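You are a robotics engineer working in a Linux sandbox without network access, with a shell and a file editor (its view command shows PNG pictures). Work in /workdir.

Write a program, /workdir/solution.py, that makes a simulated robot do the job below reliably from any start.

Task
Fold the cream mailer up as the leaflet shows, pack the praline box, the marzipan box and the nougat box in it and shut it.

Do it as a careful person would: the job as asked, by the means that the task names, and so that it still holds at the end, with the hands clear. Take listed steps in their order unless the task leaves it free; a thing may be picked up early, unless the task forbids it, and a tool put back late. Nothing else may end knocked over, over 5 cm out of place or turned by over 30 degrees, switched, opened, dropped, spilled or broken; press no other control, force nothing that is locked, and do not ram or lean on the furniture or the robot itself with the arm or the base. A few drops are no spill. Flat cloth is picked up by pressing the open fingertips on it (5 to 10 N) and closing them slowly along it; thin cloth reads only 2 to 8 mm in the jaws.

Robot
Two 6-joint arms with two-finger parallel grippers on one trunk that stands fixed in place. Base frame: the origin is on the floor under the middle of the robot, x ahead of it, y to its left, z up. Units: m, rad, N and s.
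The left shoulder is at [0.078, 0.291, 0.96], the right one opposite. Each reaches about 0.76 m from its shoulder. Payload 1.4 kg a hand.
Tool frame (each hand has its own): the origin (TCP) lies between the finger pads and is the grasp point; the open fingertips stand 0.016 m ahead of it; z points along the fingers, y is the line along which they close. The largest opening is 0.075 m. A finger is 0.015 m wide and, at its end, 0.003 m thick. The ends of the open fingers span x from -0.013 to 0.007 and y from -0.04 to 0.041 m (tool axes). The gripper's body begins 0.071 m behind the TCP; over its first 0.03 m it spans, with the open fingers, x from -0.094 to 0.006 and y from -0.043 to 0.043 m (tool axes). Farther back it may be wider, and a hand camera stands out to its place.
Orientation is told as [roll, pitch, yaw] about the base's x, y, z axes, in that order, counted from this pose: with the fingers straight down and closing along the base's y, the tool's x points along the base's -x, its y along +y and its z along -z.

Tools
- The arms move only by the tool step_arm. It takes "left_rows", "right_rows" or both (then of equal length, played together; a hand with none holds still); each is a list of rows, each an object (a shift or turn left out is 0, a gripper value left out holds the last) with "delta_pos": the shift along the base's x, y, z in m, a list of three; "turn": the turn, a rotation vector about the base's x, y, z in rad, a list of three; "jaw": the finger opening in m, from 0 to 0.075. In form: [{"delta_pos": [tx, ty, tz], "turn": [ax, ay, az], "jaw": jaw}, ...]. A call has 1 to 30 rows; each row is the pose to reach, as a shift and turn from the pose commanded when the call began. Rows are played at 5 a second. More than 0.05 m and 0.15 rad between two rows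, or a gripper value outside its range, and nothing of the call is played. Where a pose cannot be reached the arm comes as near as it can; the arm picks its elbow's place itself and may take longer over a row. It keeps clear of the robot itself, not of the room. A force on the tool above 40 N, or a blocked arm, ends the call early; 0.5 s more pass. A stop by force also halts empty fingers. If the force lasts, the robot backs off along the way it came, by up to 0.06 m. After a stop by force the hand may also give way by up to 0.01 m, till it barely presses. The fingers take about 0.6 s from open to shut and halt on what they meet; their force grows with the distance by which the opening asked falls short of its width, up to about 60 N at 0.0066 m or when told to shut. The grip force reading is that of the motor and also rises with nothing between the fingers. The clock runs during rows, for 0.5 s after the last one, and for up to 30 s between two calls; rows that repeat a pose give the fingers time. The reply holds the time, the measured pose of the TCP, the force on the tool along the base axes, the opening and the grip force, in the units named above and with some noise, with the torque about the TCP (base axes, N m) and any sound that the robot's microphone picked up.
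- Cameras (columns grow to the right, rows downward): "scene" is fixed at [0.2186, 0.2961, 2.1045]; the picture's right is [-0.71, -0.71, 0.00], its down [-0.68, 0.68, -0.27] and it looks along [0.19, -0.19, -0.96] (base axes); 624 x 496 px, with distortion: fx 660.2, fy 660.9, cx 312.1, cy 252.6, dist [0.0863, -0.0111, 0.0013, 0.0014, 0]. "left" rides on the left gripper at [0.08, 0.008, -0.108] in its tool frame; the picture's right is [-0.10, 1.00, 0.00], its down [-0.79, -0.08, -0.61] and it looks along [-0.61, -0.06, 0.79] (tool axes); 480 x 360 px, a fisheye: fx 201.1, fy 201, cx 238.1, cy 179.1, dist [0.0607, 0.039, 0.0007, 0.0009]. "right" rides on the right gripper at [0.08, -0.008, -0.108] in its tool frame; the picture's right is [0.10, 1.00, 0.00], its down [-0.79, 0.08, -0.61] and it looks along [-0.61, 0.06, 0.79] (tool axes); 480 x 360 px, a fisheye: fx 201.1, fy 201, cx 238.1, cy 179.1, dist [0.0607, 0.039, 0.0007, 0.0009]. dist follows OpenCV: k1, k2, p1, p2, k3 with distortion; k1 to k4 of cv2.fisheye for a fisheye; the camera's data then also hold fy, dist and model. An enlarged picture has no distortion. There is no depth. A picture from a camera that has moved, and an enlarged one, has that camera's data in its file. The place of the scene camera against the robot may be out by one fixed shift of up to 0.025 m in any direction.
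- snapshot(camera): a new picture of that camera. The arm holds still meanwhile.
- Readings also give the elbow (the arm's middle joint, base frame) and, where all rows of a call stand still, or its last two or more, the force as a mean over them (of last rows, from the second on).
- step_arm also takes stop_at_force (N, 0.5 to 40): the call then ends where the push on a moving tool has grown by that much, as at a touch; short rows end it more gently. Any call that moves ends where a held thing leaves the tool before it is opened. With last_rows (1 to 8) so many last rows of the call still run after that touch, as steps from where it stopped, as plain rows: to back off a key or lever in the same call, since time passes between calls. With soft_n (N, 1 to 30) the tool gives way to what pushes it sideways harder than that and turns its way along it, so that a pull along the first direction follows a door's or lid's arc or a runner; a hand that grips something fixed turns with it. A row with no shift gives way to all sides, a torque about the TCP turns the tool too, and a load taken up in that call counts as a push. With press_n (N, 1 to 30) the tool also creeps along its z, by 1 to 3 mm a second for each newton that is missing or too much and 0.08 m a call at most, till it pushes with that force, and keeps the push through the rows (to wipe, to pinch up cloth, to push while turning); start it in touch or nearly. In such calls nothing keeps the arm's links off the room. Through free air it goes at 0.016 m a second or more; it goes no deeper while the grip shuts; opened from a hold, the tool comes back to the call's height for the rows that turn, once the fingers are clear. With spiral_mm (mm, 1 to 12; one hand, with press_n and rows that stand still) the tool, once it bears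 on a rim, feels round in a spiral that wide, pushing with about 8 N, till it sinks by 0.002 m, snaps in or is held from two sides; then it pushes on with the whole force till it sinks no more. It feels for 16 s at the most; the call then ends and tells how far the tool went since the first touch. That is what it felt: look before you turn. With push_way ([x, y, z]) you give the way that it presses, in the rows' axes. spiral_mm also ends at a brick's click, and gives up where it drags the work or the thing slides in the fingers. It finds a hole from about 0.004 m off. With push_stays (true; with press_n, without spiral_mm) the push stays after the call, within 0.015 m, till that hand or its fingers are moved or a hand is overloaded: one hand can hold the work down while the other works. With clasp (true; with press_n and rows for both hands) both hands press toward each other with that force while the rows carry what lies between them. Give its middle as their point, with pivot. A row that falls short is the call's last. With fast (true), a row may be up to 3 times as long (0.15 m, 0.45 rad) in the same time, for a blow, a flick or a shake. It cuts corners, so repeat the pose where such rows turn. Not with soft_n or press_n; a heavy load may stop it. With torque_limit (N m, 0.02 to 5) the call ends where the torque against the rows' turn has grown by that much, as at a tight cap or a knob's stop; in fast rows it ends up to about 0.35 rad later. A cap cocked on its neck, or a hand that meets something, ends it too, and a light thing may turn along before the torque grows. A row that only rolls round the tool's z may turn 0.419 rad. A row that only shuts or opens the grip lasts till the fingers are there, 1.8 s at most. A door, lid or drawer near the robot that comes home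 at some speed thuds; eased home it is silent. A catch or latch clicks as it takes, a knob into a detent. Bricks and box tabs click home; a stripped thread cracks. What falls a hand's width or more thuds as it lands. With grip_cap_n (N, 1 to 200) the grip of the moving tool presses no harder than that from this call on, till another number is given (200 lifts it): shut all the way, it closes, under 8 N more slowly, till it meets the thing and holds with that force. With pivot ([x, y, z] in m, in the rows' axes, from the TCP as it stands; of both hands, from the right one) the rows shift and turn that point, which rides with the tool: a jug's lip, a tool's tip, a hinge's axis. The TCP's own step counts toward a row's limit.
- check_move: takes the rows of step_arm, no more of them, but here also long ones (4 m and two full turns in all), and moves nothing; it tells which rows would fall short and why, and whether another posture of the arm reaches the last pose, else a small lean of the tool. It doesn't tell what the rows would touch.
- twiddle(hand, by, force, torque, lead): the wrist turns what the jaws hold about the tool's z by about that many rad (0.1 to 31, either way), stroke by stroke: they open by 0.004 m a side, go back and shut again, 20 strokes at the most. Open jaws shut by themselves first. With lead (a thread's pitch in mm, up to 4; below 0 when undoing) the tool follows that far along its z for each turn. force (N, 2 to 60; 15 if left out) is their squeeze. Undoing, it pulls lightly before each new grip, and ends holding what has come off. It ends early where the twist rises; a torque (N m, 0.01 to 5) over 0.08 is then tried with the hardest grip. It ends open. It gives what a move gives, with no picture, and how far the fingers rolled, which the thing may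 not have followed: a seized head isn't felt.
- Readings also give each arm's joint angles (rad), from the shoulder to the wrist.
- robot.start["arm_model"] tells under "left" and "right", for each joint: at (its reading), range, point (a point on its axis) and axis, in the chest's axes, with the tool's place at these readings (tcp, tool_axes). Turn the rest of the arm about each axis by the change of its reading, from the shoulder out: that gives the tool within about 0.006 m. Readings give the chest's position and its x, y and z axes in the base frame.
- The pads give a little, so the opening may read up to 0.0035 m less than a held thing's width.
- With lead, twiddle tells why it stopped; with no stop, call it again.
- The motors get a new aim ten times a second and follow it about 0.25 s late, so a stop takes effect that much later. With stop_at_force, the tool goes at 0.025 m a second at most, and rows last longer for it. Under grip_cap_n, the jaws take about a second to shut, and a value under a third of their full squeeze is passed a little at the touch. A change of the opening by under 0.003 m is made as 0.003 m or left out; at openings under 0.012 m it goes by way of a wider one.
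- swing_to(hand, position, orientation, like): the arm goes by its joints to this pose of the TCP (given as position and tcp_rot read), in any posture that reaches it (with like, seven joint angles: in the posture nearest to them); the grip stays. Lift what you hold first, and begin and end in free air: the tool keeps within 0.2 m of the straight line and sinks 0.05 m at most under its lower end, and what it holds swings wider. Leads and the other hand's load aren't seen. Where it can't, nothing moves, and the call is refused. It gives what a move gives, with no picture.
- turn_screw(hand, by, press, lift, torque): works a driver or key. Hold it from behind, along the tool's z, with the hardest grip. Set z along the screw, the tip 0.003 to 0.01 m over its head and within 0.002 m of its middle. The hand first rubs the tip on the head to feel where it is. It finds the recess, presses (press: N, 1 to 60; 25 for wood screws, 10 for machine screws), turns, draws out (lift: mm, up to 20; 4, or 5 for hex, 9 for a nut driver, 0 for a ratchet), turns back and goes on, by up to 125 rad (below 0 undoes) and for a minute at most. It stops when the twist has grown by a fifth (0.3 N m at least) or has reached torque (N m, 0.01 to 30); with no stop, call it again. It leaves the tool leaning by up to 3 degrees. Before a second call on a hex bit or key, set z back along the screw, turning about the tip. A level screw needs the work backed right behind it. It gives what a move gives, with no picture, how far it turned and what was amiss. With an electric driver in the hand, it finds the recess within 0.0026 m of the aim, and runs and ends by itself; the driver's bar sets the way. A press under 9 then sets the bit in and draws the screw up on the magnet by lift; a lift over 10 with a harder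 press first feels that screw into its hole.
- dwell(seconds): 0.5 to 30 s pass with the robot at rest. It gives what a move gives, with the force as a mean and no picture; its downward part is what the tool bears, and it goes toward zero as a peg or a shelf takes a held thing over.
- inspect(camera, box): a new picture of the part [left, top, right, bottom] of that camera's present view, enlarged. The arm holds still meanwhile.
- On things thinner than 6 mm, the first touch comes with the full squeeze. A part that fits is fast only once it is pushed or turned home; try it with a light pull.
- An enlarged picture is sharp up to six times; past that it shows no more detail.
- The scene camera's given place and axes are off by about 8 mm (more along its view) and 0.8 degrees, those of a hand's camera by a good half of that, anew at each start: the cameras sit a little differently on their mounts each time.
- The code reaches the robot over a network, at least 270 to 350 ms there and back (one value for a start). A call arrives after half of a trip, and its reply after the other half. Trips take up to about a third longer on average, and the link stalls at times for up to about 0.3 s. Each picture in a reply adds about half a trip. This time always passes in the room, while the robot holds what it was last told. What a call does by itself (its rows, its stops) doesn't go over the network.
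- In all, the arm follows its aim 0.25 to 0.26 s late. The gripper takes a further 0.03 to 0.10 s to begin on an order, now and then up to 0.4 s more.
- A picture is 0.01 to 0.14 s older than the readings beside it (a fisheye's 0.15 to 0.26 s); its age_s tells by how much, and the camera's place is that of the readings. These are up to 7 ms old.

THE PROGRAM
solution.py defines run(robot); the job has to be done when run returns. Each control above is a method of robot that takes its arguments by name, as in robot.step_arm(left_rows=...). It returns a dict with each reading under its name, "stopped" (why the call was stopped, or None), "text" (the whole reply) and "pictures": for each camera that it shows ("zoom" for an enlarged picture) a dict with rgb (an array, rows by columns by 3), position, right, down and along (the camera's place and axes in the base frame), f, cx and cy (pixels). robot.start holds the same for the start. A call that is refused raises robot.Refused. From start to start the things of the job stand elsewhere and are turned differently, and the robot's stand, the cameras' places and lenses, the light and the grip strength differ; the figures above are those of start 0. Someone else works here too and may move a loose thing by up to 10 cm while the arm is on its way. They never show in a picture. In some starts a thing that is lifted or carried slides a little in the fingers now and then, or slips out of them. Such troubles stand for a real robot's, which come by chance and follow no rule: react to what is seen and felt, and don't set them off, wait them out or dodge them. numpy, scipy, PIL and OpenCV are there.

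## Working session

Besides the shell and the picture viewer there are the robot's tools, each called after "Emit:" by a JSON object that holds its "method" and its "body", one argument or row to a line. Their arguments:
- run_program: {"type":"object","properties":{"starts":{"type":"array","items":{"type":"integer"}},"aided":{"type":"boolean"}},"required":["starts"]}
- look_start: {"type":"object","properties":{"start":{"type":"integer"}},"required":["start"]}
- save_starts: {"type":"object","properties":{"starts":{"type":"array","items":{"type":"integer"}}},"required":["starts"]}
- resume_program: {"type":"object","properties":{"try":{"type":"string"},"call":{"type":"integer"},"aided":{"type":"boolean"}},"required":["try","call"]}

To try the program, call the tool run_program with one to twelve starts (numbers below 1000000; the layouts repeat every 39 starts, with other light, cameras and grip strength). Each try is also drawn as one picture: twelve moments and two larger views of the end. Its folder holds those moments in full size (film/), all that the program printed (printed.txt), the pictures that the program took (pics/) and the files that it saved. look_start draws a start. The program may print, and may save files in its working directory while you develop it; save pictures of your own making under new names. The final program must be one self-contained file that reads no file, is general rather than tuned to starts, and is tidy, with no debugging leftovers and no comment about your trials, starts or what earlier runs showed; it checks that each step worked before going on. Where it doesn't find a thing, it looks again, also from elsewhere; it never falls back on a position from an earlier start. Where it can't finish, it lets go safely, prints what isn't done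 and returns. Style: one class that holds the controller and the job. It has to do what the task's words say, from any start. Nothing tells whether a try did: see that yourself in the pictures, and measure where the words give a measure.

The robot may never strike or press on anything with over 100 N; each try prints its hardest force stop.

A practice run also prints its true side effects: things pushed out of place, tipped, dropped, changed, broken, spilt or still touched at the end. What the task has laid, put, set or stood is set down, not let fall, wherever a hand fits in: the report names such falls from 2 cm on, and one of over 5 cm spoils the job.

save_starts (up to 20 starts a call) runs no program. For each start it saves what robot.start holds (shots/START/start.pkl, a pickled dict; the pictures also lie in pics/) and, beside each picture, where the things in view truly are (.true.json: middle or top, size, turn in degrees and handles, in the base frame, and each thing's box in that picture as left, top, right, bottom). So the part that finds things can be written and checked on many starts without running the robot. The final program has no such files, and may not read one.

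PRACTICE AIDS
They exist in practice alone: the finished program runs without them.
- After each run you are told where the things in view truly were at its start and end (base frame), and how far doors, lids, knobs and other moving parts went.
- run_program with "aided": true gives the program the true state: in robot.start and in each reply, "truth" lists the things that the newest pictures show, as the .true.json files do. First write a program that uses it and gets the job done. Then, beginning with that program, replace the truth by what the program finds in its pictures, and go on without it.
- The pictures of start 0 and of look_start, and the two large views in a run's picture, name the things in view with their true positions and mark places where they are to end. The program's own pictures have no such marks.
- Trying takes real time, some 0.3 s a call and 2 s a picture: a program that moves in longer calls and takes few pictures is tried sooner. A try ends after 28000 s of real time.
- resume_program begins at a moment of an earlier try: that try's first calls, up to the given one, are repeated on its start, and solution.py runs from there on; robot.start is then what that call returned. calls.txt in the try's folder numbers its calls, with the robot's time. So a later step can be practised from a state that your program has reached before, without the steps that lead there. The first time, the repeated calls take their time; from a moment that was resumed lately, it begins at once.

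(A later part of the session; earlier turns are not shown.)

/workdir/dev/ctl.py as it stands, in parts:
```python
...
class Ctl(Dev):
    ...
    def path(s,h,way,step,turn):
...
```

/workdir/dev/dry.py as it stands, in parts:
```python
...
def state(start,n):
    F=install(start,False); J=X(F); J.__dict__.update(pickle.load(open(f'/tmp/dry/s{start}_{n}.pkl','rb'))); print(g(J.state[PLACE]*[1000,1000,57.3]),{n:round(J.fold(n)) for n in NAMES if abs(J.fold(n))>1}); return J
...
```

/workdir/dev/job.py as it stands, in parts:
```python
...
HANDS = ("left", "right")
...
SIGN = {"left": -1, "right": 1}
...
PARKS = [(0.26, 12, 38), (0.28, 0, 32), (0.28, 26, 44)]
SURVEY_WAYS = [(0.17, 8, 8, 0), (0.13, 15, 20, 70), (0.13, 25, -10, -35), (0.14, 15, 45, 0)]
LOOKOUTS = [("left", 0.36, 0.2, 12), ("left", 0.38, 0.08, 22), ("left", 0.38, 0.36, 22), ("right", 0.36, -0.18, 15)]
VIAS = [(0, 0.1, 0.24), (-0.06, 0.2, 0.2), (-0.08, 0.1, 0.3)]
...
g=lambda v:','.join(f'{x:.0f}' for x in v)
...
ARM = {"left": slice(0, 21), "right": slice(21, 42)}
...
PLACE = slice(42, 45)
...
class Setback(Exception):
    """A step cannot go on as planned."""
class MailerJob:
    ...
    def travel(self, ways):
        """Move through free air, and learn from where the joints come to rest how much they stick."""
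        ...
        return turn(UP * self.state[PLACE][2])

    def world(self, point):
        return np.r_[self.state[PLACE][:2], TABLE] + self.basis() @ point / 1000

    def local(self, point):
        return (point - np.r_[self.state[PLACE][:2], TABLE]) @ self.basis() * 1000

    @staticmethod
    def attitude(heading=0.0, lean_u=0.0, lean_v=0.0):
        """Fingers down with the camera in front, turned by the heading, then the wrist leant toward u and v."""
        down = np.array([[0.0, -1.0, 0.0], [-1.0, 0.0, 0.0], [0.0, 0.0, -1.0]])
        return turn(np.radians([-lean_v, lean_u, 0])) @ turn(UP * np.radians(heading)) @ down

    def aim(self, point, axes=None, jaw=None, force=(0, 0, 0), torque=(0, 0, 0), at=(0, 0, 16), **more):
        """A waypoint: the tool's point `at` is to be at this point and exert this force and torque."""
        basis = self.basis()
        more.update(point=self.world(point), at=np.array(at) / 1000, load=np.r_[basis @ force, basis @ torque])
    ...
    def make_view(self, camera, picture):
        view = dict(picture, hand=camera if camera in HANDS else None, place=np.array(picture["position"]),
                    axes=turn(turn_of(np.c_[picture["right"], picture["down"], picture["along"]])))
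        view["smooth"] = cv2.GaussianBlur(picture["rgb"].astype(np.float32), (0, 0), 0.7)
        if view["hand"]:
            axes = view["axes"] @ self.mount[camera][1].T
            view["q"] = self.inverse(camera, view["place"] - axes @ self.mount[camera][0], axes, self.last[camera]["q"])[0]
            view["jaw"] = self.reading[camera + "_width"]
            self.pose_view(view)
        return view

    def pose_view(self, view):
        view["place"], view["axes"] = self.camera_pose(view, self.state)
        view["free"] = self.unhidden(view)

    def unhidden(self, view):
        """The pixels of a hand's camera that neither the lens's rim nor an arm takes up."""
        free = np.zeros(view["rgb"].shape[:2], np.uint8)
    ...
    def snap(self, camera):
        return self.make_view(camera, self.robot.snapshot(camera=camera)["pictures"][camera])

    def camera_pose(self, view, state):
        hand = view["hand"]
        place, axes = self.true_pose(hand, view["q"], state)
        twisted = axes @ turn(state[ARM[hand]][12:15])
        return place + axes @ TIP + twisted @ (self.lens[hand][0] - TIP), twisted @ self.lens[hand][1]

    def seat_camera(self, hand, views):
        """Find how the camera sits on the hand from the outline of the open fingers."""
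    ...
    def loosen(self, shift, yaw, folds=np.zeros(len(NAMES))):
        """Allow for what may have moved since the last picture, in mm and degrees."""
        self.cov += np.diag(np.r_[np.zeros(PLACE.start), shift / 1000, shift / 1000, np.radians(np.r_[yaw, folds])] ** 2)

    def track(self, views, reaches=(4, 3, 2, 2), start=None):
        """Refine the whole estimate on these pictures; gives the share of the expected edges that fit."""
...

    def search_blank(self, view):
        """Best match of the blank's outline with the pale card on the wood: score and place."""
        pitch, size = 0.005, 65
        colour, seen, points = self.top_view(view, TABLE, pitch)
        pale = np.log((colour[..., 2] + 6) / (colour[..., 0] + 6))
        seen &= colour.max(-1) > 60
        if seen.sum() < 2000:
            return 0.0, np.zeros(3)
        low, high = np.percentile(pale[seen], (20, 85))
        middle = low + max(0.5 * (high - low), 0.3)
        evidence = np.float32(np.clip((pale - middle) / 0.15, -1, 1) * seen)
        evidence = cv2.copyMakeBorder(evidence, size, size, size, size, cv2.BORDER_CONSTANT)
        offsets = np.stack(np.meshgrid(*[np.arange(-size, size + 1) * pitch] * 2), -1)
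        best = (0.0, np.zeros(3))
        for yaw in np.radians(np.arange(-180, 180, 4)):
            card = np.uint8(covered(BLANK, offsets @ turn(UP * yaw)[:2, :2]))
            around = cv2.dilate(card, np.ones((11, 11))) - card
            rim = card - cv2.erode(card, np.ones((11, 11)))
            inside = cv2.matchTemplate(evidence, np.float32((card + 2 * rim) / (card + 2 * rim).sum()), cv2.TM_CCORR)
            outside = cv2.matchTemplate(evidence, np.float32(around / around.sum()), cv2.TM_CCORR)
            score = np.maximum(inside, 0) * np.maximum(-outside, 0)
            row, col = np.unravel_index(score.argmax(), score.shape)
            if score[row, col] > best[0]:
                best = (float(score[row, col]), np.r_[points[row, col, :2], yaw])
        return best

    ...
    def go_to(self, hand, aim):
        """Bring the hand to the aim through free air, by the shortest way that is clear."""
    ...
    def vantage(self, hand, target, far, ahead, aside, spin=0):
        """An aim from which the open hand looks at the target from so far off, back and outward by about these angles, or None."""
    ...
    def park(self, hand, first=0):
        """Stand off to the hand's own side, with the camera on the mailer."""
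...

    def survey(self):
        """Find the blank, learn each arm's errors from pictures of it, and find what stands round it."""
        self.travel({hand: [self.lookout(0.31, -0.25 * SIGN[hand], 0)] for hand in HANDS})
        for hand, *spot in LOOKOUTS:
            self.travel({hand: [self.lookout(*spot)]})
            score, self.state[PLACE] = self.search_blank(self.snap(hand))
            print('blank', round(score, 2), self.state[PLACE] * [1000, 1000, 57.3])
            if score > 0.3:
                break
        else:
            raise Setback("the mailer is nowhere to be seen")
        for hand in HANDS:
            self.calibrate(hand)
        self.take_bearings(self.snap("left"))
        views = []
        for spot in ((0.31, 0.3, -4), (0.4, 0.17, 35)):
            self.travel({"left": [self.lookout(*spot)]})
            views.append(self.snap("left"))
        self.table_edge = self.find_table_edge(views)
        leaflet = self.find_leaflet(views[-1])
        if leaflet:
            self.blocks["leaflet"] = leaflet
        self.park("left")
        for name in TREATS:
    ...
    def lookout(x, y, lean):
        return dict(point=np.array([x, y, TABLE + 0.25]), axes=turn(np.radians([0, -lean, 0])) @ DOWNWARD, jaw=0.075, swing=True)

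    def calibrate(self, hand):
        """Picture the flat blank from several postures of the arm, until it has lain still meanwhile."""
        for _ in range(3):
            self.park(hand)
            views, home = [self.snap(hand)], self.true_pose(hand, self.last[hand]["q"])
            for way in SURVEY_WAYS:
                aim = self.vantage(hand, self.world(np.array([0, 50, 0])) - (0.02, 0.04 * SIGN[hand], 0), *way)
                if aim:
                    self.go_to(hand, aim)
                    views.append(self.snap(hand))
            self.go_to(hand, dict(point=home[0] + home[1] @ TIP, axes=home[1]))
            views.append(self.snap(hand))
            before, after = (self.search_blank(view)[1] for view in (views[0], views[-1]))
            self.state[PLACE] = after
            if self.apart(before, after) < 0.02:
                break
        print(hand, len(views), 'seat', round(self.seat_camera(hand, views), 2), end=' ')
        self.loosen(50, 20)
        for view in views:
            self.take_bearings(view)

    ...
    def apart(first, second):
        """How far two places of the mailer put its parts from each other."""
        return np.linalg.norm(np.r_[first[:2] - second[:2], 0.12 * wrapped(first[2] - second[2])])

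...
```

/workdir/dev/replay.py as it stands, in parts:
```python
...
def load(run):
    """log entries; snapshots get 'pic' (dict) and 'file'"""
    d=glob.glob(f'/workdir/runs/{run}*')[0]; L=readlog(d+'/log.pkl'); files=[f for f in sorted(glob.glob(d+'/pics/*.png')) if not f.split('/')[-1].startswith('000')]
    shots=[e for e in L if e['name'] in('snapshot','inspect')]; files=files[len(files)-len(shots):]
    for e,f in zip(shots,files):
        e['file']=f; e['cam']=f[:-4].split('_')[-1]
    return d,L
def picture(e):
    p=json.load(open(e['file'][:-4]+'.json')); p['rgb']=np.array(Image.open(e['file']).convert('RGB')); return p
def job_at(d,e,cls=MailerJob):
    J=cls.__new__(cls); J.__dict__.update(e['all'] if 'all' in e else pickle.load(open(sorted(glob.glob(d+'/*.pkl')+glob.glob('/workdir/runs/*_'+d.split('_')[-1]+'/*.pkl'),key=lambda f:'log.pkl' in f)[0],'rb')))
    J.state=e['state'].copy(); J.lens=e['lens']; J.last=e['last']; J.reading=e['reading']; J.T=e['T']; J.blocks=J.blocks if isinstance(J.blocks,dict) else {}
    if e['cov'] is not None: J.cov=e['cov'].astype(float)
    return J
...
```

View /tmp/m.png

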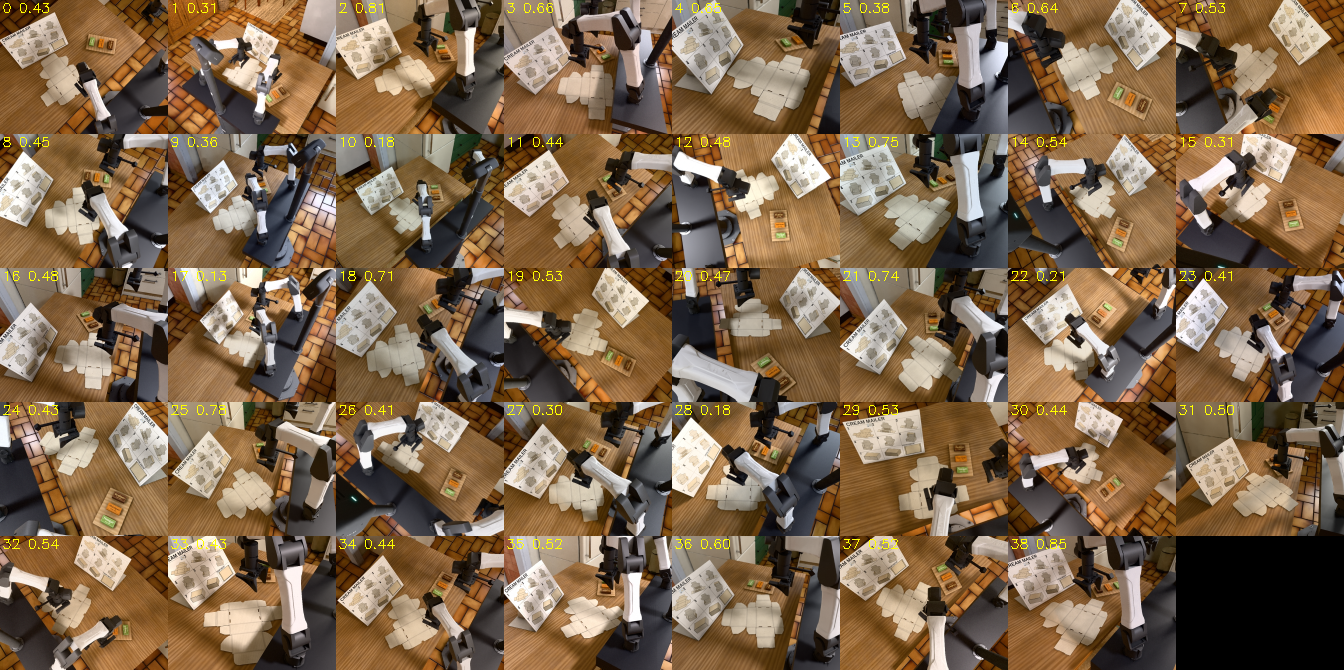

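```bash
cd /workdir; python3 - <<'E'
s=open('dev/job.py').read()
s=s.replace('''            view["jaw"] = self.reading[camera + "_width"]
            self.pose_view(view)
        return view

    def pose_view(self, view):
        view["place"], view["axes"] = self.camera_pose(view, self.state)
        view["free"] = self.unhidden(view)

    def unhidden(self, view):
        """The pixels of a hand's camera that neither the lens's rim nor an arm takes up."""''','''            view["jaw"] = self.reading[camera + "_width"]
            view["place"], view["axes"] = self.camera_pose(view, self.state)
        view["free"] = self.unhidden(view)
        return view

    def unhidden(self, view):
        """The pixels that neither the lens's rim nor an arm takes up."""''')
s=s.replace('''    def search_blank(self, view):
        """Best match of the blank's outline with the pale card on the wood: score and place."""''','''    def search_blank(self, view, near=None):
        """Best match of the blank's outline with the pale card on the wood, anywhere or near a place: score and place."""''')
s=s.replace('''        for yaw in np.radians(np.arange(-180, 180, 4)):
            card =''','''        allowed = True if near is None else np.linalg.norm(points[..., :2] - near[:2], axis=-1) < 0.08
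        for yaw in np.radians(np.arange(-180, 180, 4)) if near is None else near[2] + np.radians(np.arange(-16, 17, 2)):
            card =''')
s=s.replace('''score = np.maximum(inside, 0) * np.maximum(-outside, 0)
''','''score = np.maximum(inside, 0) * np.maximum(-outside, 0) * allowed
''')
a=s.index('    def survey(self):'); b=s.index('        views = []\n        for spot in ((0.31, 0.3, -4)')
s=s[:a]+'''    def survey(self):
        """Find the blank, learn each arm's errors from pictures of it, and find what stands round it."""
        self.travel({hand: [self.lookout(0.3, -0.4 * SIGN[hand], 0)] for hand in HANDS})
        for hand in HANDS:
            self.calibrate(hand)
        self.take_bearings(self.snap("left"))
'''+s[b:]
a=s.index('    def calibrate(self, hand):'); b=s.index('    @staticmethod\n    def apart(')
s=s[:a]+'''    def overview(self):
        """Roughly where the flat blank lies, by the scene camera or else by the left hand's."""
        found = []
        for spot in [None] + LOOKOUTS:
            if spot:
                self.travel({"left": [self.lookout(*spot)], "right": [self.lookout(0.3, -0.4, 0)]})
            found += [self.search_blank(self.snap(camera)) for camera in (("scene", "left") if spot else ("scene",))]
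            score, place = max(found, key=lambda result: result[0])
            print('blank', round(score, 2), g(place * [1000, 1000, 57.3]), end=' ')
            if score > 0.3 - 0.03 * len(found):
                return place
        raise Setback("the mailer is nowhere to be seen")

    def calibrate(self, hand):
        """Picture the flat blank from several postures of the arm, until it has lain still meanwhile and the pictures fit."""
        for _ in range(4):
            self.state[PLACE] = before = self.overview()
            views = []
            for way in SURVEY_WAYS:
                aim = self.vantage(hand, self.world(np.array([0, 50, 0])) - (0.02, 0.04 * SIGN[hand], 0), *way)
                if aim:
                    self.go_to(hand, aim)
                    views.append(self.snap(hand))
            self.park(hand)
            views.insert(0, self.snap(hand))
            if self.apart(before, self.overview()) < 0.02:
                print(hand, len(views), 'seat', round(self.seat_camera(hand, views), 2), end=' ')
                self.loosen(50, 20)
                for _ in range(2):
                    views = [view for view in views if not self.take_bearings(view)]
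                print()
                if len(views) < 3:
                    return
        raise Setback(f"the {hand} hand's pictures do not fit the blank")

    def take_bearings(self, view):
        """Refine the estimate on a picture of the flat blank, however far off the arm's errors still put it."""
        view["place"], view["axes"] = self.camera_pose(view, self.state)
        (score, place), before, start = self.search_blank(view, self.state[PLACE]), (self.state.copy(), self.cov.copy()), self.state.copy()
        if score > 0.1:
            start[PLACE] = place
        fit = self.track([view], (16, 10, 6, 4, 2.5, 2), start)
        print(f'{score:.2f}/{fit:.2f}', end=' ')
        if fit < 0.5:
            self.state, self.cov = before
        return fit >= 0.5

'''+s[b:]
s=s.replace('''LOOKOUTS = [("left", 0.36, 0.2, 12), ("left", 0.38, 0.08, 22), ("left", 0.38, 0.36, 22), ("right", 0.36, -0.18, 15)]''','''LOOKOUTS = [(0.25, 0.52, 0), (0.32, 0.2, 0), (0.4, 0.1, 14)]''')
s=s.replace('''SURVEY_WAYS = [(0.17, 8, 8, 0),''','''SURVEY_WAYS = [(0.24, 0, 10, 0), (0.17, 8, 8, 0),''')
open('dev/job.py','w').write(s)
E
cat > /tmp/v1.py <<'E'
import sys; sys.path.insert(0,'/workdir/dev')
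from replay import *
d,L=load('052_start12'); S=[e for e in L if 'file' in e]
for off in ((-11,-12,0),(30,-30,4),(-30,30,-4)):
  for hand,sel in (('left',range(1,7)),('right',range(7,13))):
    J=job_at(d,S[0]); J.lens=dict(J.mount); m=J.T['cream mailer']; J.state[PLACE]=np.r_[m['centre'][:2],np.radians(m['yaw'])]+np.array(off)/[1000,1000,57.3]; V=[]
    for i in sel:
        J.last=S[i]['last']; J.reading=S[i]['reading']; V.append(J.make_view(S[i]['cam'],picture(S[i])))
    print(hand,round(J.seat_camera(hand,V),2),end=' ')
    for _ in range(2): V=[v for v in V if not J.take_bearings(v)]
    print(g(J.state[PLACE]*[1000,1000,57.3]),np.round(J.state[ARM[hand]][:6]*57.3,1))
E
OMP_NUM_THREADS=1 python3 /tmp/v1.py; for f in /tmp/out/*.txt; do echo $f $(grep -c tight $f) $(grep -E "Setback|Error" $f | head -1 | cut -c1-120) $(tail -1 $f | cut -c1-80); done
```

```text
left 0.96 0.15/0.21 0.38/0.98 0.12/0.95 0.45/0.96 0.06/0.87 0.38/0.94 0.37/0.90 420,170,-84 [ 0.  -0.1  0.4  0.3  1.8 -0.9]
right 1.0 0.24/0.95 0.29/0.98 0.21/0.94 0.24/0.99 0.14/0.97 0.30/0.96 414,170,-84 [0.1 0.4 0.2 1.6 0.7 0.8]
left 0.96 0.15/0.21 0.38/0.98 0.12/0.95 0.45/0.96 0.06/0.87 0.38/0.94 0.37/0.90 420,170,-84 [ 0.  -0.1  0.4  0.3  1.8 -0.9]
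right 1.0 0.24/0.95 0.29/0.98 0.21/0.94 0.24/0.99 0.14/0.97 0.30/0.96 414,170,-84 [0.1 0.4 0.2 1.6 0.7 0.8]
left 0.96 0.15/0.90 0.45/0.98 0.13/0.95 0.41/0.93 0.06/0.87 0.38/0.94 420,170,-83 [ 0.  -0.2  0.5  0.2  1.8 -0.9]
right 1.0 0.24/0.95 0.29/0.98 0.21/0.94 0.24/0.99 0.14/0.97 0.30/0.96 414,170,-84 [0.1 0.4 0.2 1.6 0.7 0.8]
/tmp/out/0.txt 0 LEFT: None sim 925 cpu 67
/tmp/out/1.txt 0 LEFT: None sim 945 cpu 69
/tmp/out/19.txt 0 LEFT: None sim 946 cpu 76
/tmp/out/2.txt 0 Setback in raising the back wall: the hands find no place where they can work on the mailer. LEFT: creasing the front wall sim 216 cpu 58
/tmp/out/22.txt 0 Setback in raising the back wall: the hands find no place where they can work on the mailer. LEFT: creasing the front wall sim 192 cpu 48
/tmp/out/24.txt 0 LEFT: None sim 1065 cpu 101
/tmp/out/28.txt 1 LEFT: None sim 964 cpu 67
/tmp/out/3.txt 1 LEFT: None sim 930 cpu 60
/tmp/out/4.txt 0 LEFT: None sim 941 cpu 76
/tmp/out/5.txt 0 LEFT: None sim 1009 cpu 81
/tmp/out/6.txt 0 Setback in packing the praline box: the right hand cannot reach [ 0.6 -0.3 0.8] [-0.1 1.4 0.2 1.2 1.3 -0.6]. LEFT: packing the praline box sim 600 cpu 49
/tmp/out/7.txt 0 LEFT: None sim 966 cpu 78
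/tmp/out/8.txt 0 == 9 folding the tuck sim 707 cpu 51 at 395,100,-90
```

```bash
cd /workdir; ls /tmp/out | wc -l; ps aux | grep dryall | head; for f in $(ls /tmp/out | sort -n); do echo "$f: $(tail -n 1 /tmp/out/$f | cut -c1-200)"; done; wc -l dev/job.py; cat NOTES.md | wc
```

```text
27
agent     9182  0.0  0.0   4320  2652 ?        S    04:06   0:00 grep dryall
0.txt: LEFT: None sim 925 cpu 67
1.txt: LEFT: None sim 945 cpu 69
2.txt: LEFT: creasing the front wall sim 216 cpu 58
3.txt: LEFT: None sim 930 cpu 60
4.txt: LEFT: None sim 941 cpu 76
5.txt: LEFT: None sim 1009 cpu 81
6.txt: LEFT: packing the praline box sim 600 cpu 49
7.txt: LEFT: None sim 966 cpu 78
8.txt: LEFT: None sim 936 cpu 75
9.txt: LEFT: None sim 976 cpu 74
10.txt: LEFT: None sim 917 cpu 64
11.txt: LEFT: None sim 920 cpu 60
13.txt: LEFT: None sim 921 cpu 62
14.txt: LEFT: None sim 951 cpu 68
15.txt: LEFT: None sim 985 cpu 75
16.txt: LEFT: None sim 943 cpu 74
17.txt: LEFT: None sim 937 cpu 66
18.txt: LEFT: None sim 935 cpu 71
19.txt: LEFT: None sim 946 cpu 76
20.txt: LEFT: None sim 995 cpu 74
21.txt: LEFT: None sim 950 cpu 73
22.txt: LEFT: creasing the front wall sim 192 cpu 48
23.txt: LEFT: None sim 918 cpu 65
24.txt: LEFT: None sim 1065 cpu 101
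25.txt: LEFT: None sim 945 cpu 74
26.txt: == 9 folding the tuck sim 718 cpu 46 at 395,100,-90
28.txt: LEFT: None sim 964 cpu 67
2113 dev/job.py
     72    2447   15309
```

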